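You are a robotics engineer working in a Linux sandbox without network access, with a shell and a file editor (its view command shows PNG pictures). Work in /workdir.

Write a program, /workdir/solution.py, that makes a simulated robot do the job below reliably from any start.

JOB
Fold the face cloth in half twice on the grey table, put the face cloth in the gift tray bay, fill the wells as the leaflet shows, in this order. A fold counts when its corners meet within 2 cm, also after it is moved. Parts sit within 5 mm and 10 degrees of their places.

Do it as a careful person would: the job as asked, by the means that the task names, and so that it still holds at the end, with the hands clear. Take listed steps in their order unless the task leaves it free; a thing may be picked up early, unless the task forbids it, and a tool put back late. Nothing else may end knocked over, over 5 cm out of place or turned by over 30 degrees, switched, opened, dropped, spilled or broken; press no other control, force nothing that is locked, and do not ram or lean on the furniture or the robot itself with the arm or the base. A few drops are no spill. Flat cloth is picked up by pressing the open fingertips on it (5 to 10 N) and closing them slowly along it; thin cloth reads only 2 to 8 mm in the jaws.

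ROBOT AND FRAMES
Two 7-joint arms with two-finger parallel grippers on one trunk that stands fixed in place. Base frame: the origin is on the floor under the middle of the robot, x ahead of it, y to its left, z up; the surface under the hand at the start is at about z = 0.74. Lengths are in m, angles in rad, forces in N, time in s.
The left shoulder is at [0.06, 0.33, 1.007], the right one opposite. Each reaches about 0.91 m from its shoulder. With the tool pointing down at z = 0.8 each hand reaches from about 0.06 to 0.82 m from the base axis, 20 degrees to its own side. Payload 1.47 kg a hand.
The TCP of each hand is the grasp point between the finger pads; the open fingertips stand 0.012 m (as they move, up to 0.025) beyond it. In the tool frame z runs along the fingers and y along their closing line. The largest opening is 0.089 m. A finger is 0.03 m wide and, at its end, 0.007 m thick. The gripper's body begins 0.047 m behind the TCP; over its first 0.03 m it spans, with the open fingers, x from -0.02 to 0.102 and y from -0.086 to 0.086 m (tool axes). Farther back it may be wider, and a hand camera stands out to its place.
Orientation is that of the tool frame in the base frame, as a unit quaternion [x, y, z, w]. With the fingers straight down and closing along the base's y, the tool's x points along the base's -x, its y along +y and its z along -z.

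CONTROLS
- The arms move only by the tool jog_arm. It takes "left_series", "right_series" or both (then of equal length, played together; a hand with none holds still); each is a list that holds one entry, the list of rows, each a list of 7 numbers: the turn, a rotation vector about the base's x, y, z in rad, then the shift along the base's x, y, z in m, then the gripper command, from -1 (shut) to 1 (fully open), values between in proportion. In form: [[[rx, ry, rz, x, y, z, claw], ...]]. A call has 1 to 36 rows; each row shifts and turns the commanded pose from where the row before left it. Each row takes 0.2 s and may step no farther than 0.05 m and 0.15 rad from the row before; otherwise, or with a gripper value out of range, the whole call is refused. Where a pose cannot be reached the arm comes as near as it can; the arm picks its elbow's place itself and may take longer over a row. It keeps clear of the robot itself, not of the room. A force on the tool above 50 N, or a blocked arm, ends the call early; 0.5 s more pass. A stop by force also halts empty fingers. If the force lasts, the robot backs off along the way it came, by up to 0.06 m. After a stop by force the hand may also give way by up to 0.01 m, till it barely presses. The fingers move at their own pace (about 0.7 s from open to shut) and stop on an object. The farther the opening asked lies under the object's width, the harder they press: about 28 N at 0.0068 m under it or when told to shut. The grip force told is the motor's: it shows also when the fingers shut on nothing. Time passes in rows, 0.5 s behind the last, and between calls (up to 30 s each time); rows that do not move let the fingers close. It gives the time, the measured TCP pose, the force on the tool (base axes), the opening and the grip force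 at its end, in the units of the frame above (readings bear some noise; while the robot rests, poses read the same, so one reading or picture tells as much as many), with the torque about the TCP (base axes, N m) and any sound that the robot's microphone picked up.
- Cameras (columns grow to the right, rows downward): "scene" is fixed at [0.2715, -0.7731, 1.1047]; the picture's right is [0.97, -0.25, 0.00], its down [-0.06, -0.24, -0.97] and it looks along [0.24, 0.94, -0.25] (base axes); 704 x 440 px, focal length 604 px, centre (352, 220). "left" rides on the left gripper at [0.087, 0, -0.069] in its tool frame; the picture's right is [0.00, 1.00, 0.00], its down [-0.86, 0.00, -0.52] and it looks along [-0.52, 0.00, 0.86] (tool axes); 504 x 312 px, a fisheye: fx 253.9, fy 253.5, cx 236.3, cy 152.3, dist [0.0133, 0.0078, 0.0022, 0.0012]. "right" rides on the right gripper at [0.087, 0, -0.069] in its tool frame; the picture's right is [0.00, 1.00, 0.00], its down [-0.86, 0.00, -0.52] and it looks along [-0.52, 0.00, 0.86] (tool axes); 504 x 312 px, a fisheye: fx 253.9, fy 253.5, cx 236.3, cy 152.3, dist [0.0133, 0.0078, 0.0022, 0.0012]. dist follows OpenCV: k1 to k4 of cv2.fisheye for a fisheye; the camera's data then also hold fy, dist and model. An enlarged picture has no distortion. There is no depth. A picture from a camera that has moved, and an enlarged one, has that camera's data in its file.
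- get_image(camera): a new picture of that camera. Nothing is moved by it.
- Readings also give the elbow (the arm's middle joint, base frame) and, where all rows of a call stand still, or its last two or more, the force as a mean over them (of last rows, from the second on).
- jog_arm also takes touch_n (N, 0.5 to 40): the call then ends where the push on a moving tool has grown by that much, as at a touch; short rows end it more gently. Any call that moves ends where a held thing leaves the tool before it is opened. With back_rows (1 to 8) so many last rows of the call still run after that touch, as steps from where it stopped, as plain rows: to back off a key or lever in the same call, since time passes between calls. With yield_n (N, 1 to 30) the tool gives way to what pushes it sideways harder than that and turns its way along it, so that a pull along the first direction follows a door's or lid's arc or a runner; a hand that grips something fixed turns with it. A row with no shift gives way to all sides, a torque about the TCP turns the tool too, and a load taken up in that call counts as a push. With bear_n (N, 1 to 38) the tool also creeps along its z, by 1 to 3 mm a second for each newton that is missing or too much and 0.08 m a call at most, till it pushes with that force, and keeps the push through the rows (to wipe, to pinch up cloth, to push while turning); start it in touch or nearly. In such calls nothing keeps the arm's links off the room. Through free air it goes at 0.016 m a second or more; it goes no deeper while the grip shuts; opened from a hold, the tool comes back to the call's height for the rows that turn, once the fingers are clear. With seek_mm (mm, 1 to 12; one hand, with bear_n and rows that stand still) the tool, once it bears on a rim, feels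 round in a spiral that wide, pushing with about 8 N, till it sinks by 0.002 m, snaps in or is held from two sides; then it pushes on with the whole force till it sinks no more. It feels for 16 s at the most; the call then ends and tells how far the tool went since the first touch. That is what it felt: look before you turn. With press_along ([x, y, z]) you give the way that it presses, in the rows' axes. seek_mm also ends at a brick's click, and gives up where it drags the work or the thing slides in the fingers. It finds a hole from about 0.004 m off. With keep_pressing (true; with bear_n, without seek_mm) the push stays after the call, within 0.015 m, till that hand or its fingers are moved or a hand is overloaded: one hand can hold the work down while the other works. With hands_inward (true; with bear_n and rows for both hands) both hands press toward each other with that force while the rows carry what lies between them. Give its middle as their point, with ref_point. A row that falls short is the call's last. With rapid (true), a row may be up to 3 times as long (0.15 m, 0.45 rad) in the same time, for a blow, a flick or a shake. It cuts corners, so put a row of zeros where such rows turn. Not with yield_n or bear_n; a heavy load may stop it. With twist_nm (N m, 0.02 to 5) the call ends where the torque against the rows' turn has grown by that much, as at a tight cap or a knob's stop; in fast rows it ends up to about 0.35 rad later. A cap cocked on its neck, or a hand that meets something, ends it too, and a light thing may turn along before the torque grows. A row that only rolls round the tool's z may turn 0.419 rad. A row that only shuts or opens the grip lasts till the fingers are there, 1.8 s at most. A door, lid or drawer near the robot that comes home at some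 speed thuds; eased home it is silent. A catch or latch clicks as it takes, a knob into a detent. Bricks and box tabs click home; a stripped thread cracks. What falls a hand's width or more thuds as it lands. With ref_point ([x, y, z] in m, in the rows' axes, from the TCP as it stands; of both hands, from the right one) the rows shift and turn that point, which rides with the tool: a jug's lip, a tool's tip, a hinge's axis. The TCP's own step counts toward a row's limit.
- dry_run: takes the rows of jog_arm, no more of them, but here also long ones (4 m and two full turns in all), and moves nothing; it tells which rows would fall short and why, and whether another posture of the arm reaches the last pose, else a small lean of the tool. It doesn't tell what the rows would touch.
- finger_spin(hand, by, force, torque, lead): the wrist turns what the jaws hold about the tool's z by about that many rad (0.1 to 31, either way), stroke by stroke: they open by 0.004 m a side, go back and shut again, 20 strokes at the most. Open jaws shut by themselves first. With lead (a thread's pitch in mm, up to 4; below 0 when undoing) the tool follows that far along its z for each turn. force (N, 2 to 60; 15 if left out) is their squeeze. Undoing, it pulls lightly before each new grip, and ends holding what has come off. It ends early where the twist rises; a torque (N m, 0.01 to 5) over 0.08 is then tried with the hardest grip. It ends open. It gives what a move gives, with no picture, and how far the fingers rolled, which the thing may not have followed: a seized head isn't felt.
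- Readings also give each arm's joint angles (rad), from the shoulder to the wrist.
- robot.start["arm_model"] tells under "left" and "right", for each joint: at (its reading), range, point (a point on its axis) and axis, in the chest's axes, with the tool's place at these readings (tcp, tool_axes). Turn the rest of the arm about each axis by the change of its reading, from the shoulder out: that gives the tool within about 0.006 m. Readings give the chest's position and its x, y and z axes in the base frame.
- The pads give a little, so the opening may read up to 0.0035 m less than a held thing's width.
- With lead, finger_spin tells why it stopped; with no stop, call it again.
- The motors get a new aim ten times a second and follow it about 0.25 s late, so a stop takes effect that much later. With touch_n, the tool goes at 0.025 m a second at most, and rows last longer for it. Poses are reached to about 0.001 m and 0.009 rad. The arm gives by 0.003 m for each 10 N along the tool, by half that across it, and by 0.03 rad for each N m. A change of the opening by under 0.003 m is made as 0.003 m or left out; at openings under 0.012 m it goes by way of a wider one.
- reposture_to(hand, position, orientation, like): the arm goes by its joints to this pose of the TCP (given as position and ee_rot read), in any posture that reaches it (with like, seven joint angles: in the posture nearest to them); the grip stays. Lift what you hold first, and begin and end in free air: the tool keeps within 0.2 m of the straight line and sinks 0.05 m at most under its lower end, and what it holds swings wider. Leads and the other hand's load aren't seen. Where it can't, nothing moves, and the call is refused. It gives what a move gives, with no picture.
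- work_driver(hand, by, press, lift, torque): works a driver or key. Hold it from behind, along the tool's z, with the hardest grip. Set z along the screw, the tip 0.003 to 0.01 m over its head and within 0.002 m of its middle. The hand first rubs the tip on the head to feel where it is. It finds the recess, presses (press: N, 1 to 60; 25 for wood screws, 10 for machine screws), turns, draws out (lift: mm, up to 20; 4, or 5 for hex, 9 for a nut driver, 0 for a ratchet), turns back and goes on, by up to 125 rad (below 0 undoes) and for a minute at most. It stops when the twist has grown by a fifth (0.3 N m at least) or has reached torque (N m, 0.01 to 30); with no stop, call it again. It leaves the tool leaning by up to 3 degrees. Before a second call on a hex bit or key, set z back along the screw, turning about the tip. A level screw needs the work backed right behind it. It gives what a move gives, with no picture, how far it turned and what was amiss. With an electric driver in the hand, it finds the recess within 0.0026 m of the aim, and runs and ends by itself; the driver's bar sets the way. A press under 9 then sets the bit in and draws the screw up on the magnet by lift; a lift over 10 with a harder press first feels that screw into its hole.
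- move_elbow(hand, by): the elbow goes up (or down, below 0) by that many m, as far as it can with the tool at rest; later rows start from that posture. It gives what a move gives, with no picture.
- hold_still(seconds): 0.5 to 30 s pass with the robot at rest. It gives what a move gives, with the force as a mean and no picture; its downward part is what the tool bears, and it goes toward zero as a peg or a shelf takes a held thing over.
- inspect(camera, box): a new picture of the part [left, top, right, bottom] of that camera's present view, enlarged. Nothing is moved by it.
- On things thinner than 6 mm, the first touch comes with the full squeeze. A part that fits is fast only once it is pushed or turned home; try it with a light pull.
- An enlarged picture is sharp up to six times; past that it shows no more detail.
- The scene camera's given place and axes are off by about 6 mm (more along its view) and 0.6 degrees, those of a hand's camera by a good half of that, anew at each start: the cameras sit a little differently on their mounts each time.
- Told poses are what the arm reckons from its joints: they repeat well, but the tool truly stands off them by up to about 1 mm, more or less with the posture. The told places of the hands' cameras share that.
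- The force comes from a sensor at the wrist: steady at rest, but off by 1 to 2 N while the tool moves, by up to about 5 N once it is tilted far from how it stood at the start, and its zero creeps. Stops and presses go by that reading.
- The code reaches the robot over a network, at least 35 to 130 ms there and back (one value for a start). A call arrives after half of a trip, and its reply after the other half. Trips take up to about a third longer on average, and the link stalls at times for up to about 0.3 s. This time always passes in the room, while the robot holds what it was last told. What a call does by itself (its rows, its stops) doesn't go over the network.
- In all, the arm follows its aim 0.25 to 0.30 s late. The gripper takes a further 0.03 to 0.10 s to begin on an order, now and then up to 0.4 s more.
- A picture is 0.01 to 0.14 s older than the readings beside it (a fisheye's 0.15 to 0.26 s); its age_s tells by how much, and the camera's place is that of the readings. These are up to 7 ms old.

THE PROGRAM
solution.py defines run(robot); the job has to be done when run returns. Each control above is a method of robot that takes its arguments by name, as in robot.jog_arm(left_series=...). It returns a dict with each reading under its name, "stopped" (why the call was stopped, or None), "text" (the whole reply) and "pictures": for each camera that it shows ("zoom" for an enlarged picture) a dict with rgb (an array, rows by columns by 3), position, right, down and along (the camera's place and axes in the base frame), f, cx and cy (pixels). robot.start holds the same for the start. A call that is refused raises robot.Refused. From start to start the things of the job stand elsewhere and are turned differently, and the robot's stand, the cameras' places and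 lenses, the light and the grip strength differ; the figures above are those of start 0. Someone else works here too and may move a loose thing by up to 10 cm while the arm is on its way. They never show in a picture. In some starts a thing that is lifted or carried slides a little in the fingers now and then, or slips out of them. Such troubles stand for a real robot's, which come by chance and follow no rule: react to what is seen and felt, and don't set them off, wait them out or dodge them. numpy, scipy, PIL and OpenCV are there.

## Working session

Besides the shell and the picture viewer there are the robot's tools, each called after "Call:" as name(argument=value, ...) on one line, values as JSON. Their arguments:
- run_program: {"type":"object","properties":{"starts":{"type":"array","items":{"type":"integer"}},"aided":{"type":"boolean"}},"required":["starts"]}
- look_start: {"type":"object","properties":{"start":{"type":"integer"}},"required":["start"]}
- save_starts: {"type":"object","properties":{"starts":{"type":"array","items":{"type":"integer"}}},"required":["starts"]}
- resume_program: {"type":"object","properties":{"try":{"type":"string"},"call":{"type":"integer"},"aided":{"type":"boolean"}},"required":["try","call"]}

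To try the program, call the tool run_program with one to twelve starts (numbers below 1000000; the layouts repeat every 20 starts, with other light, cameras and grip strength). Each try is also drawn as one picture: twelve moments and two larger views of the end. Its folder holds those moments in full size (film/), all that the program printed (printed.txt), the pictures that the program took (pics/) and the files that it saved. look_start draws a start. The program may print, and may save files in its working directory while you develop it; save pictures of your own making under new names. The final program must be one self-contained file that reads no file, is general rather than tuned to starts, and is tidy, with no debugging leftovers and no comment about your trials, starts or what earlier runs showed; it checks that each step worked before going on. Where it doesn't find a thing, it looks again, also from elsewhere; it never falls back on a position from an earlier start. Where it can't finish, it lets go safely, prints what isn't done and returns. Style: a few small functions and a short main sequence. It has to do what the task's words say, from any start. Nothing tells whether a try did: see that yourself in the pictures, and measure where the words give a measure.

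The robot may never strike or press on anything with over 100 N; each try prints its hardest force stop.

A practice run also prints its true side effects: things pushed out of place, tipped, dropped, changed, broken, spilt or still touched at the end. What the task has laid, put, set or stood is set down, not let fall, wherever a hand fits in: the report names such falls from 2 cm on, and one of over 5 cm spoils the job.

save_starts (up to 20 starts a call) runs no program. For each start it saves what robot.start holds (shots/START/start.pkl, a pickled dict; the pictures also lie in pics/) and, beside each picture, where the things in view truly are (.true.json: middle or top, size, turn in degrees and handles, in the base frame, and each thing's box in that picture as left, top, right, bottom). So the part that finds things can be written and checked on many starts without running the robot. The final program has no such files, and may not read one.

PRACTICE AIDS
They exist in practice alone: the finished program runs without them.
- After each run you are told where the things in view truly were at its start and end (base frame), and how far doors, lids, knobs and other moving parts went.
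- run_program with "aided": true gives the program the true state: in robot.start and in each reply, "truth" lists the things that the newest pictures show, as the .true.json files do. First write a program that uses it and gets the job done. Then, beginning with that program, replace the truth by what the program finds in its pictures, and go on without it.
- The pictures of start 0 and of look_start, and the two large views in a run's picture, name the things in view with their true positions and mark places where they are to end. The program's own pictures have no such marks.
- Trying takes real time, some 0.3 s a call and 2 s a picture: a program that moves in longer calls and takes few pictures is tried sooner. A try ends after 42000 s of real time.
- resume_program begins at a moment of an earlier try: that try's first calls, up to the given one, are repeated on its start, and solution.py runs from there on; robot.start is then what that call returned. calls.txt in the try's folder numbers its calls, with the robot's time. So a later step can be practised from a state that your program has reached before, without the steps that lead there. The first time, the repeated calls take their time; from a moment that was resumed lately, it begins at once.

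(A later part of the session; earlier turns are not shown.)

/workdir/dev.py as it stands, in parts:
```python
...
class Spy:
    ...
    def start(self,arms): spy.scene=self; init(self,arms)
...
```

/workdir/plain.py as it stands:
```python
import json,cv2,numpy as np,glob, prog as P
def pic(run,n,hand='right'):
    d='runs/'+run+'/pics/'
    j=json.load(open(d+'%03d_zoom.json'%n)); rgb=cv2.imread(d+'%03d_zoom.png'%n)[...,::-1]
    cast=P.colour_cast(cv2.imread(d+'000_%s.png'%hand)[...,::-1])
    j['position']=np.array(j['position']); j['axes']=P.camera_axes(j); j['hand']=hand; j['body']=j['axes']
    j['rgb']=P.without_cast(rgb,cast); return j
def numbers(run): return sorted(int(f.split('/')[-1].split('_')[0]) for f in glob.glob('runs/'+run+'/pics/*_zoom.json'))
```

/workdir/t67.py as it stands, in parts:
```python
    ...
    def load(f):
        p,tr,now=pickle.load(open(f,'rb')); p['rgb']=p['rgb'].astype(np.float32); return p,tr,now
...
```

View /workdir/v/a.png

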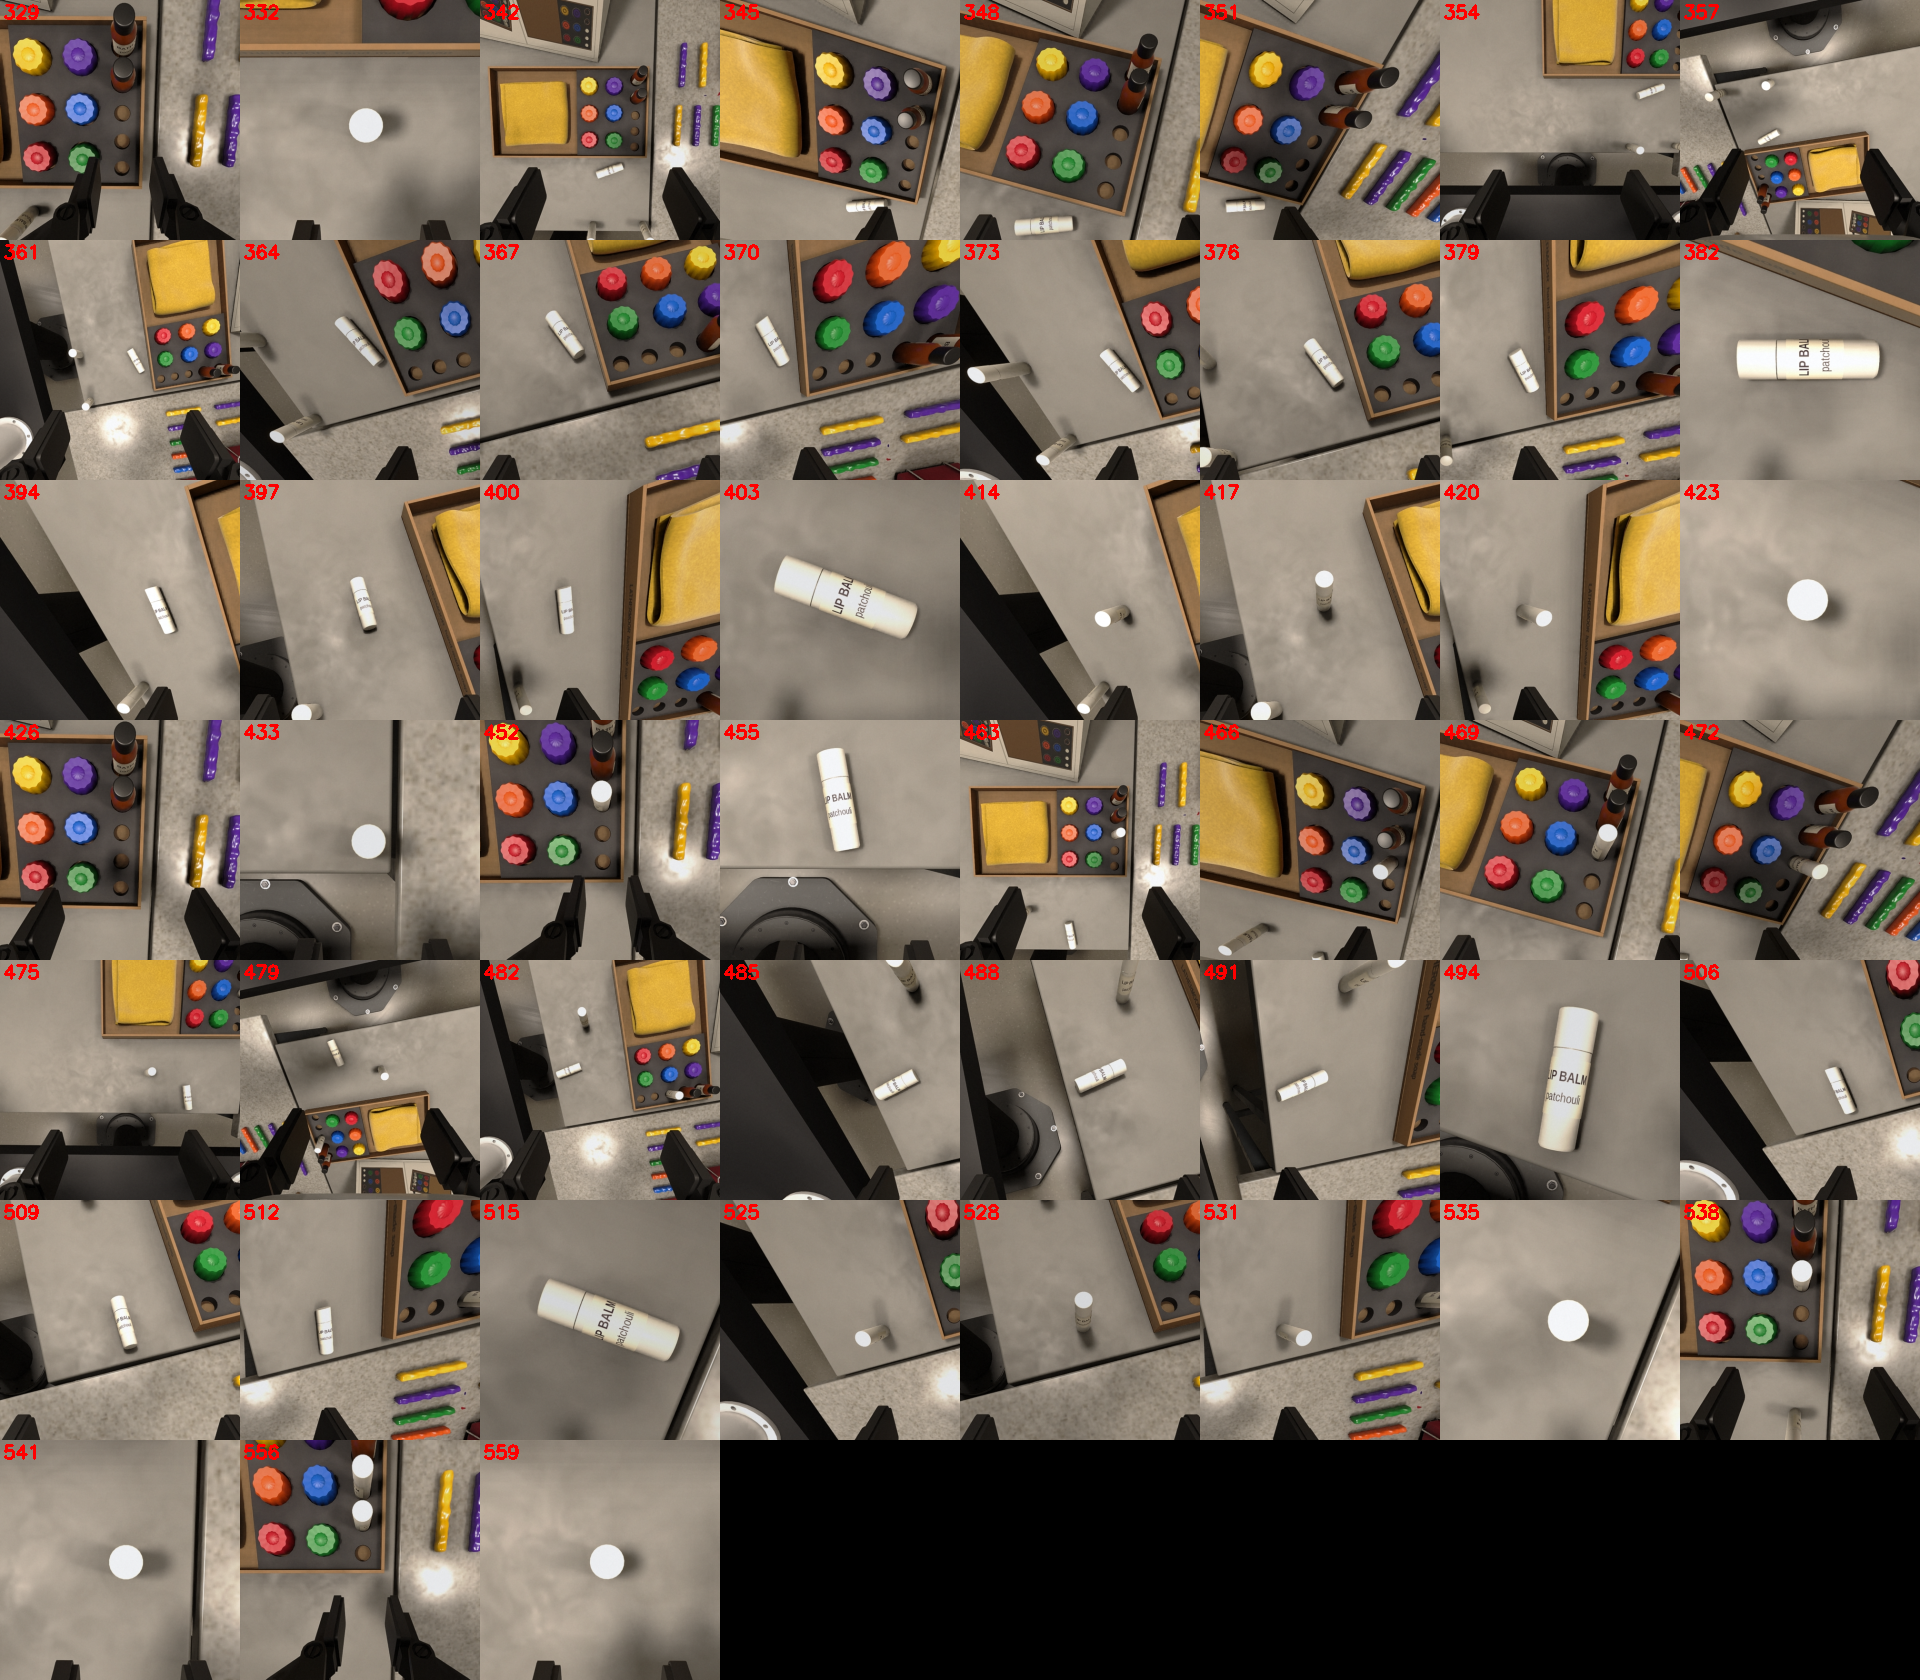

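```bash
cd /workdir && cat src/b_arms.py && cat src/a_head.py
```

```text
# ---------------------------------------------------------------- arms and cameras

# A point of a hand's way; what is None stays as it is.
Via = namedtuple("Via", "tcp turn opening", defaults=(None, None, None))
REST = {"left": Via((0.36, 0.46, 1.05), tool(10, 10)), "right": Via((0.45, -0.43, 1.1), tool(-10, 10))}
MIDDLE_FACING = {"left": -60, "right": 50}


class Arms:
    def __init__(self, robot):
        self.robot, self.now = robot, robot.start
        self.asked = {hand: min(self.width(hand), OPEN) for hand in SHOULDER}
        self.mount = {hand: np.zeros(6) for hand in SHOULDER}
        self.lens = {}
        for hand in SHOULDER:
            picture, (tcp, turn) = robot.start["pictures"][hand], self.pose(hand)
            self.lens[hand] = dict(picture, position=(np.array(picture["position"]) - tcp) @ turn,
                                   axes=turn.T @ camera_axes(picture), cast=colour_cast(picture["rgb"]))

    def pose(self, hand):
        return np.array(self.now[hand + "_position"]), Rotation.from_quat(self.now[hand + "_ee_rot"]).as_matrix()

    def width(self, hand):
        return self.now[hand + "_width"]

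    def move(self, ways, step=0.045, swing=0.14, **options):
        """Takes each hand along its list of Vias, together. Tells whether the call was stopped."""
        state = {hand: Via(*self.pose(hand), self.asked[hand]) for hand in ways}
        rows = {hand: [] for hand in ways}
        for vias in zip(*ways.values()):
            legs = {}
            for hand, via in zip(ways, vias):
                old = state[hand]
                new = state[hand] = Via(*(o if n is None else n for o, n in zip(old, via)))
                legs[hand] = np.r_[Rotation.from_matrix(new.turn @ old.turn.T).as_rotvec(), np.subtract(new.tcp, old.tcp)]
            count = 1 + int(max(max(dist(leg[:3], 0) / swing, dist(leg[3:], 0) / step) for leg in legs.values()))
            for hand, leg in legs.items():
                rows[hand] += [[*leg / count, state[hand].opening / OPEN * 2 - 1]] * count
        for first in range(0, len(rows[hand]), 36):
            series = {hand + "_series": [np.array(rows[hand][first:first + 36]).tolist()] for hand in ways}
            self.now = self.robot.jog_arm(**series, **options)
            if self.now["stopped"]:
                break
        self.asked.update({hand: state[hand].opening for hand in ways})
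        return bool(self.now["stopped"])

    def glide(self, ways):
        """A brisk move through free air. The wrist turns the way that keeps it off its stop."""
        legs = {hand: [self.halfway(hand, via), via, Via()] for hand, via in ways.items()}
        if self.move(legs, step=0.08, swing=0.3, rapid=True):
            raise Trouble("a hand was stopped on its way: " + self.now["stopped"])

    def halfway(self, hand, via):
        tcp, turn = self.pose(hand)
        goal = Via(*(o if n is None else n for o, n in zip((tcp, turn, None), via)))
        facings, leans = np.transpose([facing_and_lean(turn), facing_and_lean(goal.turn)])
        facings = wrap(facings - MIDDLE_FACING[hand]) + MIDDLE_FACING[hand]
        return Via((tcp + goal.tcp) / 2, tool(facings.mean(), leans.mean()), via.opening)

    def arrived(self, hand, via):
        tcp, turn = self.pose(hand)
        return dist(tcp, via.tcp) < 0.015 and (via.turn is None or dist(turn, via.turn).max() < 0.1)

    def wound_up(self, hand):
        """Whether the shoulder is about to run into its stop as the arm reaches out."""
        swivel, lift = self.now[hand + "_joint angles"][:2]
        return lift < 0 and abs(swivel) > 2.6

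    def approach(self, ways):
        """Brings hands to their Vias; an arm that gets stuck goes on in another posture. Tells whether they got there."""
        self.glide(ways)
        for hand, via in ways.items():
            if self.wound_up(hand) or not self.arrived(hand, via):
                self.reposture(hand, via)
                self.glide({hand: via})
        return all(self.arrived(hand, via) for hand, via in ways.items())

    def travel(self, **ways):
        if not self.approach(ways):
            raise Trouble("a hand cannot reach its place")

    def reposture(self, hand, via):
        """Backs off and goes above a Via, or else to rest, in the posture from which the arm stretches out freely."""
        (tcp, turn), side = self.pose(hand), np.sign(SHOULDER[hand][1])
        self.glide({hand: Via(tcp + 0.08 * unit(SHOULDER[hand] + UP - tcp))})
        high = Via(at_height(via.tcp[:2], max(via.tcp[2], TABLE + 0.17)), turn if via.turn is None else via.turn)
        for goal in (within_reach(hand, high, high.tcp, 0.02), REST[hand]):
            with suppress(self.robot.Refused):
                self.now = self.robot.reposture_to(hand=hand, position=list(goal.tcp), like=[-side, 0.5, side, 2, 0, 1, 0],
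                                                   orientation=Rotation.from_matrix(goal.turn).as_quat().tolist())
                return

    def picture(self, hand, point, radius):
        """An undistorted picture of what lies within about `radius` of a point, taken once the arm is at rest."""
        self.now = self.robot.hold_still(seconds=0.5)
        (tcp, turn), lens = self.pose(hand), self.lens[hand]
        ray = ((point - tcp) @ turn - lens["position"]) @ lens["axes"]
        middle = np.array([lens["cx"], lens["cy"]]) + lens["f"] * np.arccos(unit(ray)[2]) * unit(ray[:2])
        half = lens["f"] * np.arctan(radius / dist(ray, 0))
        size = np.array(lens["rgb"].shape[1::-1])
        box = np.r_[np.clip(middle - half, 0, size - 40), np.clip(middle + half, 40, size)]
        picture = self.robot.inspect(camera=hand, box=[int(v) for v in box])["pictures"]["zoom"]
        picture = dict(picture, hand=hand, axes=camera_axes(picture), body=turn @ lens["axes"],
                       rgb=without_cast(picture["rgb"], lens["cast"]))
        return without_fingers(remounted(picture, self.mount[hand]), tcp, turn, self.width(hand))

    def look(self, hand, point, facing, distance, radius, lean=22, slant=0, aside=0):
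        """A picture of a point. The line of sight is `slant` off straight down toward `facing`, and `aside` to its right."""
        turn, camera = tool(facing, lean), point - distance * tool(facing, slant, aside)[:, 2]
        self.approach({hand: within_reach(hand, Via(camera - turn @ self.lens[hand]["position"], turn), point, 0.012)})
        return self.picture(hand, point, radius)


"""Folds the face cloth twice, lays it in the gift tray's bay and fills the wells.

Lengths are in m and angles in degrees, in the base frame. Everything is found with the hand cameras.
"""
from collections import namedtuple
from contextlib import suppress
from itertools import permutations

import cv2
import numpy as np
from scipy.ndimage import gaussian_filter1d, maximum_filter1d
from scipy.optimize import least_squares
from scipy.spatial import KDTree
from scipy.spatial.transform import Rotation

MM = 0.001
TABLE = 0.74
UP = np.array([0.0, 0.0, 1.0])
OPEN = 0.0888
SHOULDER = {"left": np.array([0.06, 0.33, 1.007]), "right": np.array([0.06, -0.33, 1.007])}

Shape = namedtuple("Shape", "width height top")  # top: the radius of the circle that its top shows
SOAP, VIAL, BALM = Shape(0.038, 0.025, 0.0178), Shape(0.025, 0.068, 0.0085), Shape(0.018, 0.064, 0.009)
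SOAP_HUES = {"red": -5, "orange": 16, "yellow": 50, "green": 130, "blue": 221, "purple": 257}

# The tray's frame lies amid the six large wells, with y toward the bay. The wells are in the leaflet's order.
Well = namedtuple("Well", "kind shape at")
WELLS = [
    Well("red", SOAP, (-0.060, 0.0275)), Well("orange", SOAP, (0.0, 0.0275)), Well("yellow", SOAP, (0.060, 0.0275)),
    Well("green", SOAP, (-0.060, -0.0275)), Well("blue", SOAP, (0.0, -0.0275)), Well("purple", SOAP, (0.060, -0.0275)),
    Well("vial", VIAL, (0.074, -0.0767)), Well("vial", VIAL, (0.034, -0.0767)),
    Well("balm", BALM, (-0.004, -0.0767)), Well("balm", BALM, (-0.040, -0.0767)), Well("balm", BALM, (-0.076, -0.0767)),
]
SHAPES = {well.kind: well.shape for well in WELLS}
TRAY_MIDDLE, TRAY_HALF = (0.0, 0.0715), (0.1, 0.175)
BAY_MIDDLE = (0.0, 0.149)
FLOOR, FOAM, WALL = TABLE + 0.004, TABLE + 0.016, TABLE + 0.024


class Trouble(Exception):
    """A step cannot be done."""


# ---------------------------------------------------------------- geometry

def unit(v):
    return v / np.linalg.norm(v, axis=-1, keepdims=True)


def dist(a, b):
    return np.linalg.norm(np.subtract(a, b), axis=-1)


def heading(v):
    return np.degrees(np.arctan2(v[1], v[0]))


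def toward(angle):
    return np.stack([np.cos(np.radians(angle)), np.sin(np.radians(angle))], -1)


def wrap(angle):
    return (angle + 180) % 360 - 180


def cross(a, b):
    return a[..., 0] * b[..., 1] - a[..., 1] * b[..., 0]


def at_height(xy, z):
    xy = np.asarray(xy, float)
    return np.concatenate([xy, np.full(xy.shape[:-1] + (1,), z)], -1)


def on_tray(tray, local):
    """Base-frame place of points given in the frame of a tray (x, y, angle)."""
    local = np.asarray(local, float)
    return tray[:2] + local[..., :1] * toward(tray[2]) + local[..., 1:] * toward(tray[2] + 90)


def off_tray(tray, xy):
    """How far points lie outside the tray; below 0 inside it."""
    d = xy - on_tray(tray, TRAY_MIDDLE)
    return np.maximum(abs(d @ toward(tray[2])) - TRAY_HALF[0], abs(d @ toward(tray[2] + 90)) - TRAY_HALF[1])


def rims(radius, length, axis=UP):
    """Points on the two ends of a cylinder, from its middle."""
    ring = Rotation.align_vectors(axis, UP)[0].apply(at_height(radius * toward(np.arange(0, 360, 30.0)), 0))
    return np.r_[ring - length / 2 * axis, ring + length / 2 * axis]


def tool(facing, lean=0.0, roll=0.0):
    """Fingers down, the camera toward `facing`; the fingers swung that way by `lean`, and to its right by `roll`."""
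    return Rotation.from_euler("ZYX", [facing, -lean, -roll], degrees=True).as_matrix() @ np.diag([1.0, -1.0, -1.0])


def facing_and_lean(turn):
    return np.array([wrap(heading(-turn[:2, 1]) - 90), np.degrees(np.arctan2(turn[2, 0], -turn[2, 2]))])


def tip_length(opening):
    """How far the fingertips stand beyond the TCP: they swing on links as the jaws move."""
    return np.sqrt(0.055 ** 2 - (opening / 2 - 0.0089) ** 2) - 0.030


def tips_at(xy, z, turn, opening=0.01):
    """The TCP that puts the middle of the fingertips over xy and their lowest edge at height z."""
    return at_height(xy, z + 0.015 * abs(turn[2, 0])) - turn[:, 2] * tip_length(opening)


def in_reach(hand, tcp, turn, spare=0.0):
    wrist = tcp - 0.247 * turn[:, 2] - SHOULDER[hand]
    along = wrist @ turn[:, 2]
    return np.hypot(along, np.linalg.norm(wrist - along * turn[:, 2]) - 0.076) < 0.617 - spare


def in_range(xy):
    """Whether the right hand, which moves the parts, can work at a place without lying down on the table."""
    return dist(xy[:2], SHOULDER["right"][:2]) < 0.89


def least_lean(hand, xy, z, facing):
    """The least lean with which the fingertips reach a place, or 90."""
    for lean in range(75):
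        turn = tool(facing, lean)
        if in_reach(hand, tips_at(xy, z, turn), turn):
            return lean
    return 90


def fingers_at(xy, height, turn, opening=None):
    """The Via that puts the lowest edge of the fingertips over xy, at a height above the table."""
    low_edge = 0.012 * unit(turn[:2, 0]) * (turn[2, 0] > 0.15)
    return Via(tips_at(xy + low_edge, TABLE + height, turn, opening or 0.01), turn, opening)


def reaching(hand, xy, height, facing, lean=0):
    """A turn of the hand, leaning at least by `lean`, in which it reaches a place."""
    return tool(facing, max(lean, least_lean(hand, xy + 0.012 * toward(facing), TABLE + height, facing)))


def outward(hand, xy):
    return heading(xy[:2] - SHOULDER[hand][:2])


def within_reach(hand, via, point, spare=0.0):
    """A Via swung about a point toward the shoulder, no farther than is needed to reach it."""
    for angle in np.radians(np.arange(0, 50, 2)):
        swing = Rotation.from_rotvec(angle * at_height(toward(outward(hand, point) - 90), 0)).as_matrix()
        swung = Via(point + swing @ (via.tcp - point), swing @ via.turn, via.opening)
        if in_reach(hand, swung.tcp, swung.turn, spare):
            break
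    return swung
```

```bash
cd /workdir && ls runs/043_start250/film; for d in runs/043_*; do echo $d $(grep -c repos $d/calls.txt) $(grep repos $d/calls.txt | awk '{print $1":"$2}'); done
```

```text
00_0s.png
01_39s.png
02_62s.png
03_96s.png
04_124s.png
05_181s.png
06_228s.png
07_320s.png
08_400s.png
09_562s.png
10_660s.png
11_758s.png
runs/043_start240 0
runs/043_start241 3 112:175.6 119:187.9 184:276.7
runs/043_start242 0
runs/043_start243 0
runs/043_start244 1 22:30.3
runs/043_start245 1 112:176.2
runs/043_start246 1 266:414.7
runs/043_start247 0
runs/043_start248 1 150:245.3
runs/043_start249 0
runs/043_start250 3 19:27.3 384:562.0 398:586.7
runs/043_start251 3 129:206.0 218:317.0 265:387.0
```

```bash
cd /workdir && python - <<'E'
import json,cv2,numpy as np
from plain import *
run='043_start250'
for n in (414,417,420,423,426,433,452,455):
    p=pic(run,n); print(n,np.round(p['position'],3),np.round(p['along'],2),np.round(p['down'],2))
a=[cv2.imread('runs/%s/film/%s'%(run,f)) for f in ('08_400s.png','09_562s.png','10_660s.png')]
print(a[0].shape)
h,w=a[0].shape[:2]
b=[cv2.resize(x[0:int(h*.6),int(w*.3):int(w*.85)],None,fx=640/(w*.55),fy=640/(w*.55)) for x in a]
top=np.hstack([x[:b[0].shape[0],:630] for x in b])
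t=[cv2.resize(cv2.imread('runs/%s/pics/%03d_zoom.png'%(run,n)),(630,630)) for n in (420,426,433)]
cv2.imwrite('v/a.png',np.vstack([top,np.hstack(t)]))
E
```

```text
414 [ 0.512 -0.014  1.008] [-0.11 -0.39 -0.91] [-0.24 -0.88  0.4 ]
417 [ 0.361 -0.136  1.011] [ 0.04  0.16 -0.99] [-0.25 -0.95 -0.17]
420 [0.292 0.044 1.008] [-0.11 -0.39 -0.91] [-0.24 -0.88  0.41]
423 [ 0.39  -0.026  0.974] [-0.15 -0.06 -0.99] [-0.93 -0.34  0.16]
426 [ 0.57  -0.239  0.956] [-0.16  0.   -0.99] [-0.99 -0.02  0.16]
433 [ 0.304 -0.263  1.004] [-0.15  0.   -0.99] [-0.99 -0.    0.15]
452 [ 0.535 -0.24   0.955] [-0.16  0.   -0.99] [-0.99  0.01  0.16]
455 [ 0.301 -0.14   1.004] [-0.16 -0.   -0.99] [-0.99  0.    0.16]
(400, 640, 3)
```

View /workdir/v/a.png

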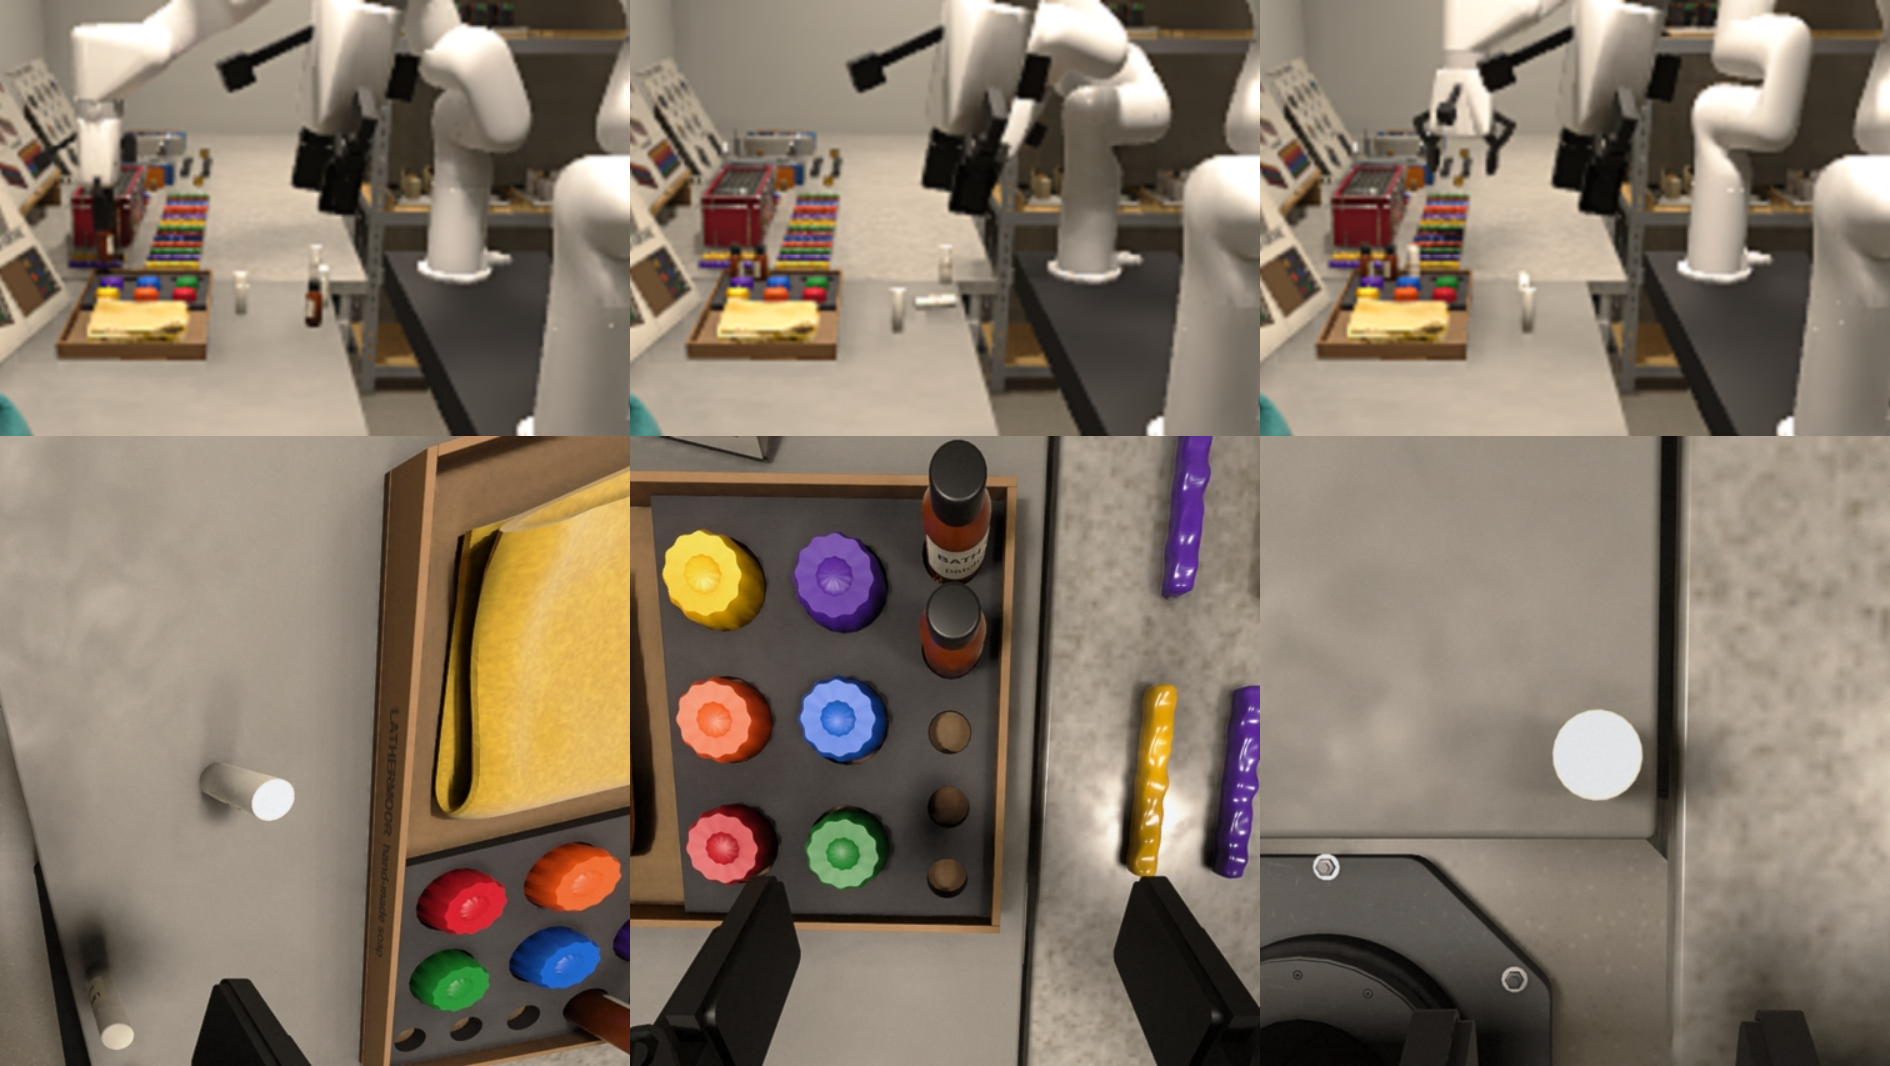

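```bash
cd /workdir && cat > solution.py <<'E'
import numpy as np
from scipy.spatial.transform import Rotation
def tool(facing, lean=0.0, roll=0.0):
    return Rotation.from_euler("ZYX", [facing, -lean, -roll], degrees=True).as_matrix() @ np.diag([1.0, -1.0, -1.0])
def show(robot,tag):
    r=robot.get_image(camera='scene')
    print(tag,[t for t in r['truth'] if 'balm' in str(t)])
    r=robot.hold_still(seconds=0.5)
    print({k:v for k,v in r.items() if k.startswith('right')})
def run(robot):
    show(robot,'before')
    print(robot.reposture_to(hand='right',position=[0.2495,-0.263,0.91],orientation=Rotation.from_matrix(tool(0,22)).as_quat().tolist(),like=[1,0.5,-1,2,0,1,0])['text'])
    show(robot,'after')
E
ls *.py | tr '\n' ' '; grep -n "def " dev.py; ls shots/0
```

```text
dev.py ed1.py ed2.py ed3.py ed4.py ed5.py ed6.py ed7.py final_031.py final_035.py final_043.py j043.py judge.py keep_solution.py lib.py m2.py m3.py mont.py pat_dev.py plain.py pp.py prog.py prog_041.py see.py snaps.py solution.py sub.py t1.py t10.py t11.py t12.py t13.py t14.py t15.py t16.py t17.py t18.py t19.py t2.py t20.py t21.py t22.py t23.py t24.py t25.py t26.py t27.py t28.py t29.py t3.py t30.py t31.py t32.py t33.py t4.py t40.py t41.py t42.py t43.py t44.py t45.py t46.py t47.py t48.py t5.py t50.py t51.py t52.py t53.py t54.py t55.py t56.py t6.py t60.py t61.py t62.py t63.py t64.py t65.py t66.py t67.py t68.py t69.py t7.py t8.py t8h.py t9.py tc.py tops.py tsee.py views.py viz.py 4:def log(*a):
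6:def start_no(): return int(os.getcwd().split('start')[-1].split('_')[0])
9:    def __init__(s,r): s._r=r; s.start=r.start; s.Refused=r.Refused; s.t=0; s.n=0; s.truth=r.start.get('truth'); s.known={}; s.shots=[]; s.cap=1200
10:    def true(s,name): return [t for t in s.truth or [] if name in t['name']]
11:    def __getattr__(s,n):
12:        def f(**k):
22:def fmt(x):
28:def trace(P,spy,names,args=True):
30:        def w(f,n=n):
32:            def g(*a,**k):
36:def keep_pictures(P,spy):
38:    def g(self,hand,point,radius):
42:def cloth_truth(spy):
44:def cstr(spy,O):
53:def watch_cloth(P,spy):
58:    def g(self,hand,point,radius):
64:    def h(self,ways,*a,**k):
72:def watch_parts(P,spy):
75:    def g(arms,shape,foot,xy,turn):
87:def zoom(P,spy,p,half=0.13):
96:def kind_of(n): return 'vial' if 'vial' in n else 'balm' if 'balm' in n else n.split()[0] if 'guest' in n else None
97:def nearest(spy,kind,xy):
100:def sstr(P,spy,s):
105:def watch_strays(P,spy):
106:    def wrap(n,show):
109:        def g(*a,**k):
112:    def fit(r,sc,kind,near):
123:    def follow(scene,shape,foot,way):
137:    def start(self,arms): spy.scene=self; init(self,arms)
140:    def note_wells(self):
145:    def rp(self,hand,via): log('REPOSTURE',spy.n,hand); r(self,hand,via)
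147:def report(P,spy):
156:def induce(P,spy,s,soaps=2,tall=3):
160:    def f(scene,well):
164:    def g(scene,shape,foot,way):
171:def resumed(P,spy):
pics
start.pkl
```

Call:
resume_program(try="043_start250", call=383, aided=true)

```text
start 250: the program ran to its end; ended at 566 s after 5 calls; force stops 0; side effects: none; picture: runs/044_start250/film.png
truly, at the start (base frame, m): face cloth middle [0.51, 0.234, 0.76], its own corners [[0.526, 0.307, 0.743], [0.454, 0.244, 0.743], [0.486, 0.093, 0.743], [0.612, 0.294, 0.744]], 36% lying open; grey table top [0.659, 0.211, 0.74], turned -90.0 degrees; gift tray bay top [0.576, -0.009, 0.744], turned -90.0 degrees; yellow guest soap middle [0.422, 0.025, 0.752], turned 76.0 degrees; orange guest soap middle [0.343, 0.006, 0.752], turned -145.0 degrees; red guest soap middle [0.357, 0.084, 0.752], turned 97.0 degrees; purple guest soap middle [0.422, -0.217, 0.752], turned -167.0 degrees; blue guest soap middle [0.359, -0.186, 0.752], turned 91.0 degrees; green guest soap middle [0.365, -0.107, 0.752], turned 85.0 degrees; bath oil vial middle [0.442, 0.105, 0.774], turned 73.0 degrees; bath oil vial middle [0.405, -0.052, 0.774], turned -52.0 degrees; lip balm stick middle [0.307, 0.151, 0.772], turned 24.0 degrees; lip balm stick middle [0.305, -0.262, 0.772], turned 177.0 degrees; lip balm stick middle [0.303, -0.137, 0.772], turned -89.0 degrees; gift tray middle [0.576, -0.087, 0.752], turned -90.0 degrees; yellow soap strip middle [0.549, -0.336, 0.747], turned -1.0 degrees
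truly, at the end (base frame, m): face cloth middle [0.576, -0.009, 0.756], its own corners [[0.64, 0.054, 0.748], [0.636, 0.049, 0.767], [0.639, 0.063, 0.763], [0.639, 0.06, 0.754]], 26% lying open; grey table top [0.659, 0.211, 0.74], turned -90.0 degrees; gift tray bay top [0.576, -0.009, 0.744], turned -90.0 degrees; yellow guest soap middle [0.635, -0.131, 0.756], turned 121.0 degrees; orange guest soap middle [0.576, -0.132, 0.756], turned -90.0 degrees; red guest soap middle [0.517, -0.131, 0.756], turned 92.0 degrees; purple guest soap middle [0.635, -0.186, 0.756], turned -153.0 degrees; blue guest soap middle [0.577, -0.186, 0.756], turned 91.0 degrees; green guest soap middle [0.516, -0.187, 0.756], turned 84.0 degrees; bath oil vial middle [0.61, -0.236, 0.778], turned 73.0 degrees; bath oil vial middle [0.65, -0.237, 0.778], turned -50.0 degrees; lip balm stick middle [0.391, -0.027, 0.772], turned 19.0 degrees; lip balm stick middle [0.305, -0.262, 0.772], turned 177.0 degrees; lip balm stick middle [0.303, -0.137, 0.772], turned -89.0 degrees; yellow soap strip middle [0.549, -0.336, 0.747], turned -1.0 degrees; purple soap strip middle [0.549, -0.38, 0.747], turned 0.0 degrees
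before [{'name': 'lip balm stick', 'centre': [0.391, -0.027, 0.772], 'size': [0.018, 0.018, 0.064], 'yaw': 19.0, 'tilt': 0, 'foot_top_z': [0.74, 0.804]}, {'name': 'lip balm stick', 'centre': [0.305, -0.262, 0.772], 'size': [0.018, 0.018, 0.064], 'yaw': 177.0, 'tilt': 0, 'foot_top_z': [0.74, 0.804]}, {'name': 'lip balm stick', 'centre': [0.303, -0.137, 0.772], 'size': [0.018, 0.018, 0.064], 'yaw': -89.0, 'tilt': 0, 'foot_top_z': [0.74, 0.804]}]
{'right_position': [0.2783, -0.2637, 0.977], 'right_ee_rot': [0.982, 0.003, 0.191, -0.002], 'right_ft_force': [-0.3, -0.6, -0.1], 'right_mean force': [-0.27, -0.64, -0.02], 'right_ft_torque': [0.09, -0.05, 0.04], 'right_width': 0.032, 'right_gripper_force': 0.1, 'right_joint angles': [-2.194, 1.431, 2.813, 2.939, -0.623, 1.377, 0.899], 'right_elbow': [-0.0921, -0.5701, 1.097]}
time: 565.2
left_position: [0.3596, 0.46, 1.0502]
left_ee_rot: [0.993, 0.087, 0.083, -0.008]
left_ft_force: [0.1, 0.1, -0.4]
left_ft_torque: [0.0, -0.02, 0.0]
left_width: 0.0889
left_gripper_force: 0.0
left_joint angles: [2.147, 0.737, -2.74, 2.41, 0.358, 1.288, -0.571]
left_elbow: [-0.0102, 0.1839, 1.2569]
right_position: [0.2499, -0.2632, 0.91]
right_ee_rot: [0.981, 0.001, 0.192, 0.001]
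right_ft_force: [-0.2, -0.6, 0.0]
right_ft_torque: [0.09, -0.04, 0.04]
right_width: 0.032
right_gripper_force: 0.1
right_joint angles: [1.848, -0.981, -0.593, 2.93, 2.206, -1.246, -1.276]
right_elbow: [0.149, -0.533, 1.2059]
chest position: [0.0002, 0.0001, 1.0071]
chest axes: [[1.0, 0.0, 0.0], [0.0, 1.0, 0.0], [0.0, 0.0, 1.0]]
after [{'name': 'lip balm stick', 'centre': [0.391, -0.027, 0.772], 'size': [0.018, 0.018, 0.064], 'yaw': 19.0, 'tilt': 0, 'foot_top_z': [0.74, 0.804]}, {'name': 'lip balm stick', 'centre': [0.305, -0.262, 0.772], 'size': [0.018, 0.018, 0.064], 'yaw': 177.0, 'tilt': 0, 'foot_top_z': [0.74, 0.804]}, {'name': 'lip balm stick', 'centre': [0.303, -0.137, 0.772], 'size': [0.018, 0.018, 0.064], 'yaw': -89.0, 'tilt': 0, 'foot_top_z': [0.74, 0.804]}]
{'right_position': [0.2501, -0.2633, 0.91], 'right_ee_rot': [0.981, 0.001, 0.192, 0.001], 'right_ft_force': [-0.2, -0.6, -0.2], 'right_mean force': [-0.18, -0.6, -0.12], 'right_ft_torque': [0.09, -0.04, 0.04], 'right_width': 0.032, 'right_gripper_force': 0.1, 'right_joint angles': [1.848, -0.981, -0.593, 2.93, 2.206, -1.246, -1.276], 'right_elbow': [0.1479, -0.5331, 1.206]}
```

```bash
cd /workdir && cat > solution.py <<'E'
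def run(robot):
    print(robot.start['text'])
    r=robot.get_image(camera='scene')
    print([t for t in r['truth'] if 'balm' in str(t)])
E
python - <<'E'
import pickle
s=pickle.load(open('/workdir/shots/0/start.pkl','rb')); 
import json
print(json.dumps(s['arm_model']['right']))
E
```

```text
{"at": [0.47665, -0.04102, 0.07278, 1.99927, 0.00262, 1.18141, -2.59286], "range": [[-3.05433, 3.05433], [-2.02458, 2.05949], [-3.05433, 3.05433], [-0.05236, 3.15905], [-3.05433, 3.05433], [-1.65806, 3.10669], [-3.05433, 3.05433]], "point": [[0.06, -0.33, 0.0], [0.06, -0.33, 0.0], [0.0493, -0.3355, 0.2928], [0.0941, -0.3081, 0.2949], [0.3896, -0.1274, 0.2372], [0.3896, -0.1274, 0.2372], [0.4546, -0.0877, 0.1404]], "axis": [[0.0, 0.0, 1.0], [-0.4588, 0.8885, 0.0], [-0.0364, -0.0188, 0.9992], [-0.5222, 0.8528, -0.003], [0.7902, 0.4825, -0.3779], [-0.5214, 0.8533, -0.0006], [0.0019, 0.0004, -1.0]], "slides": [false, false, false, false, false, false, false], "tcp": [0.4549, -0.0876, -0.0094], "tool_axes": [[-1.0, 0.0002, -0.0019], [0.0002, 1.0, 0.0004], [0.0019, 0.0004, -1.0]]}
```

Call:
resume_program(try="043_start250", call=384, aided=true)

```text
start 250: the program ran to its end; ended at 564 s after 1 calls; force stops 0; side effects: none; picture: runs/045_start250/film.png
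truly, at the start (base frame, m): face cloth middle [0.51, 0.234, 0.76], its own corners [[0.526, 0.307, 0.743], [0.454, 0.244, 0.743], [0.486, 0.093, 0.743], [0.612, 0.294, 0.744]], 36% lying open; grey table top [0.659, 0.211, 0.74], turned -90.0 degrees; gift tray bay top [0.576, -0.009, 0.744], turned -90.0 degrees; yellow guest soap middle [0.422, 0.025, 0.752], turned 76.0 degrees; orange guest soap middle [0.343, 0.006, 0.752], turned -145.0 degrees; red guest soap middle [0.357, 0.084, 0.752], turned 97.0 degrees; purple guest soap middle [0.422, -0.217, 0.752], turned -167.0 degrees; blue guest soap middle [0.359, -0.186, 0.752], turned 91.0 degrees; green guest soap middle [0.365, -0.107, 0.752], turned 85.0 degrees; bath oil vial middle [0.442, 0.105, 0.774], turned 73.0 degrees; bath oil vial middle [0.405, -0.052, 0.774], turned -52.0 degrees; lip balm stick middle [0.307, 0.151, 0.772], turned 24.0 degrees; lip balm stick middle [0.305, -0.262, 0.772], turned 177.0 degrees; lip balm stick middle [0.303, -0.137, 0.772], turned -89.0 degrees; gift tray middle [0.576, -0.087, 0.752], turned -90.0 degrees; yellow soap strip middle [0.549, -0.336, 0.747], turned -1.0 degrees
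truly, at the end (base frame, m): face cloth middle [0.576, -0.009, 0.756], its own corners [[0.64, 0.054, 0.748], [0.636, 0.049, 0.767], [0.639, 0.063, 0.763], [0.639, 0.06, 0.754]], 26% lying open; grey table top [0.659, 0.211, 0.74], turned -90.0 degrees; gift tray bay top [0.576, -0.009, 0.744], turned -90.0 degrees; yellow guest soap middle [0.635, -0.131, 0.756], turned 121.0 degrees; orange guest soap middle [0.576, -0.132, 0.756], turned -90.0 degrees; red guest soap middle [0.517, -0.131, 0.756], turned 92.0 degrees; purple guest soap middle [0.635, -0.186, 0.756], turned -153.0 degrees; blue guest soap middle [0.577, -0.186, 0.756], turned 91.0 degrees; green guest soap middle [0.516, -0.187, 0.756], turned 84.0 degrees; bath oil vial middle [0.61, -0.236, 0.778], turned 73.0 degrees; bath oil vial middle [0.65, -0.237, 0.778], turned -50.0 degrees; lip balm stick middle [0.391, -0.027, 0.772], turned 19.0 degrees; lip balm stick middle [0.305, -0.262, 0.772], turned 177.0 degrees; lip balm stick middle [0.329, -0.141, 0.749], turned -99.0 degrees; yellow soap strip middle [0.549, -0.336, 0.747], turned -1.0 degrees; purple soap strip middle [0.549, -0.38, 0.747], turned 0.0 degrees
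time: 563.7
left_position: [0.3596, 0.46, 1.0502]
left_ee_rot: [0.993, 0.087, 0.083, -0.008]
left_ft_force: [-0.1, 0.1, -0.4]
left_ft_torque: [0.0, -0.05, 0.0]
left_width: 0.0889
left_gripper_force: 0.1
left_joint angles: [2.147, 0.737, -2.74, 2.41, 0.358, 1.288, -0.572]
left_elbow: [-0.0102, 0.1839, 1.2569]
right_position: [0.2494, -0.2633, 0.91]
right_ee_rot: [0.981, 0.0, 0.192, 0.002]
right_ft_force: [-0.1, -0.5, 0.0]
right_ft_torque: [0.09, -0.03, 0.05]
right_width: 0.032
right_gripper_force: 0.1
right_joint angles: [1.848, -0.977, -0.592, 2.93, 2.21, -1.246, -1.274]
right_elbow: [0.1479, -0.5321, 1.207]
chest position: [0.0002, 0.0001, 1.0071]
chest axes: [[1.0, 0.0, 0.0], [0.0, 1.0, 0.0], [0.0, 0.0, 1.0]]
[{'name': 'lip balm stick', 'centre': [0.391, -0.027, 0.772], 'size': [0.018, 0.018, 0.064], 'yaw': 19.0, 'tilt': 0, 'foot_top_z': [0.74, 0.804]}, {'name': 'lip balm stick', 'centre': [0.305, -0.262, 0.772], 'size': [0.018, 0.018, 0.064], 'yaw': 177.0, 'tilt': 0, 'foot_top_z': [0.74, 0.804]}, {'name': 'lip balm stick', 'centre': [0.329, -0.141, 0.749], 'size': [0.018, 0.018, 0.064], 'yaw': -99.0, 'tilt': 90, 'foot_top_z': [0.739, 0.759]}]
```

```bash
cd /workdir && cp final_043.py solution.py && cat > t70.py <<'E'
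import pickle,numpy as np
from scipy.spatial.transform import Rotation as R
s=pickle.load(open('/workdir/shots/0/start.pkl','rb'))
def fk(hand,q):
    m=s['arm_model'][hand]; Rm=np.eye(3); t=np.zeros(3); pts=[]
    for a,p,ax,qi in zip(m['at'],m['point'],m['axis'],q):
        p=np.array(p); pts.append(Rm@p+t+[0,0,1.007])
        r=R.from_rotvec(np.array(ax)*(qi-a)).as_matrix()
        t=t+Rm@(p-r@p); Rm=Rm@r
    return Rm@np.array(m['tcp'])+t+[0,0,1.007], Rm@np.array(m['tool_axes']).T, pts
if __name__=='__main__':
    a=np.array([-2.194, 1.431, 2.813, 2.939, -0.623, 1.377, 0.899]); b=np.array([1.848, -0.977, -0.592, 2.93, 2.21, -1.246, -1.274])
    for u in np.linspace(0,1,21):
        p,T,pts=fk('right',a+u*(b-a))
        print('%.2f'%u,p.round(3),'z',T[:,2].round(2),'cam',(p+T@[0.1,0,-0.069]).round(3),'wrist',pts[4].round(3),'elbow',pts[3].round(3))
E
python t70.py
```

```text
0.00 [ 0.279 -0.264  0.977] z [ 0.38  0.   -0.93] cam [ 0.345 -0.264  1.079] wrist [ 0.143 -0.324  1.188] elbow [-0.091 -0.57   1.097]
0.05 [ 0.241 -0.188  0.947] z [ 0.12  0.21 -0.97] cam [ 0.328 -0.179  1.031] wrist [ 0.175 -0.304  1.168] elbow [-0.028 -0.588  1.127]
0.10 [ 0.192 -0.132  0.927] z [-0.16  0.32 -0.94] cam [ 0.294 -0.111  0.991] wrist [ 0.198 -0.276  1.141] elbow [ 0.036 -0.588  1.154]
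0.15 [ 0.146 -0.093  0.911] z [-0.4   0.35 -0.85] cam [ 0.255 -0.062  0.954] wrist [ 0.209 -0.246  1.11 ] elbow [ 0.095 -0.571  1.179]
0.20 [ 0.11  -0.067  0.893] z [-0.56  0.34 -0.75] cam [ 0.223 -0.03   0.917] wrist [ 0.21  -0.218  1.077] elbow [ 0.145 -0.54   1.2  ]
0.25 [ 0.085 -0.052  0.865] z [-0.65  0.33 -0.69] cam [ 0.201 -0.014  0.875] wrist [ 0.203 -0.195  1.045] elbow [ 0.182 -0.499  1.22 ]
0.30 [ 0.076 -0.047  0.828] z [-0.67  0.32 -0.67] cam [ 0.192 -0.013  0.831] wrist [ 0.193 -0.181  1.015] elbow [ 0.204 -0.453  1.237]
0.35 [ 0.082 -0.054  0.785] z [-0.63  0.3  -0.72] cam [ 0.2   -0.025  0.79 ] wrist [ 0.183 -0.173  0.991] elbow [ 0.211 -0.405  1.252]
0.40 [ 0.106 -0.069  0.745] z [-0.53  0.27 -0.8 ] cam [ 0.224 -0.046  0.761] wrist [ 0.175 -0.17   0.973] elbow [ 0.204 -0.361  1.266]
0.45 [ 0.149 -0.09   0.718] z [-0.37  0.23 -0.9 ] cam [ 0.263 -0.07   0.753] wrist [ 0.171 -0.169  0.963] elbow [ 0.184 -0.325  1.277]
0.50 [ 0.204 -0.109  0.713] z [-0.16  0.2  -0.97] cam [ 0.31  -0.091  0.77 ] wrist [ 0.17  -0.168  0.962] elbow [ 0.155 -0.299  1.287]
0.55 [ 0.264 -0.124  0.732] z [ 0.08  0.17 -0.98] cam [ 0.353 -0.105  0.813] wrist [ 0.169 -0.166  0.968] elbow [ 0.121 -0.286  1.295]
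0.60 [ 0.318 -0.132  0.775] z [ 0.32  0.16 -0.94] cam [ 0.385 -0.115  0.874] wrist [ 0.168 -0.162  0.983] elbow [ 0.084 -0.287  1.3  ]
0.65 [ 0.357 -0.139  0.832] z [ 0.52  0.16 -0.84] cam [ 0.401 -0.126  0.945] wrist [ 0.164 -0.158  1.003] elbow [ 0.051 -0.301  1.303]
0.70 [ 0.377 -0.15   0.893] z [ 0.68  0.15 -0.72] cam [ 0.401 -0.143  1.012] wrist [ 0.157 -0.155  1.028] elbow [ 0.025 -0.329  1.303]
0.75 [ 0.382 -0.167  0.944] z [ 0.77  0.13 -0.62] cam [ 0.39  -0.167  1.065] wrist [ 0.148 -0.155  1.054] elbow [ 0.01  -0.366  1.298]
0.80 [ 0.374 -0.19   0.975] z [ 0.81  0.1  -0.58] cam [ 0.376 -0.197  1.096] wrist [ 0.14  -0.16   1.079] elbow [ 0.009 -0.408  1.29 ]
0.85 [ 0.357 -0.214  0.982] z [ 0.8   0.07 -0.6 ] cam [ 0.362 -0.227  1.103] wrist [ 0.133 -0.167  1.101] elbow [ 0.023 -0.451  1.276]
0.90 [ 0.332 -0.235  0.968] z [ 0.73  0.05 -0.69] cam [ 0.35  -0.25   1.087] wrist [ 0.13  -0.177  1.118] elbow [ 0.053 -0.489  1.258]
0.95 [ 0.296 -0.25   0.94 ] z [ 0.59  0.03 -0.81] cam [ 0.336 -0.262  1.054] wrist [ 0.131 -0.185  1.128] elbow [ 0.096 -0.518  1.235]
1.00 [ 0.249 -0.263  0.91 ] z [ 0.38 -0.   -0.93] cam [ 0.316 -0.263  1.012] wrist [ 0.136 -0.19   1.13 ] elbow [ 0.148 -0.532  1.207]
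```

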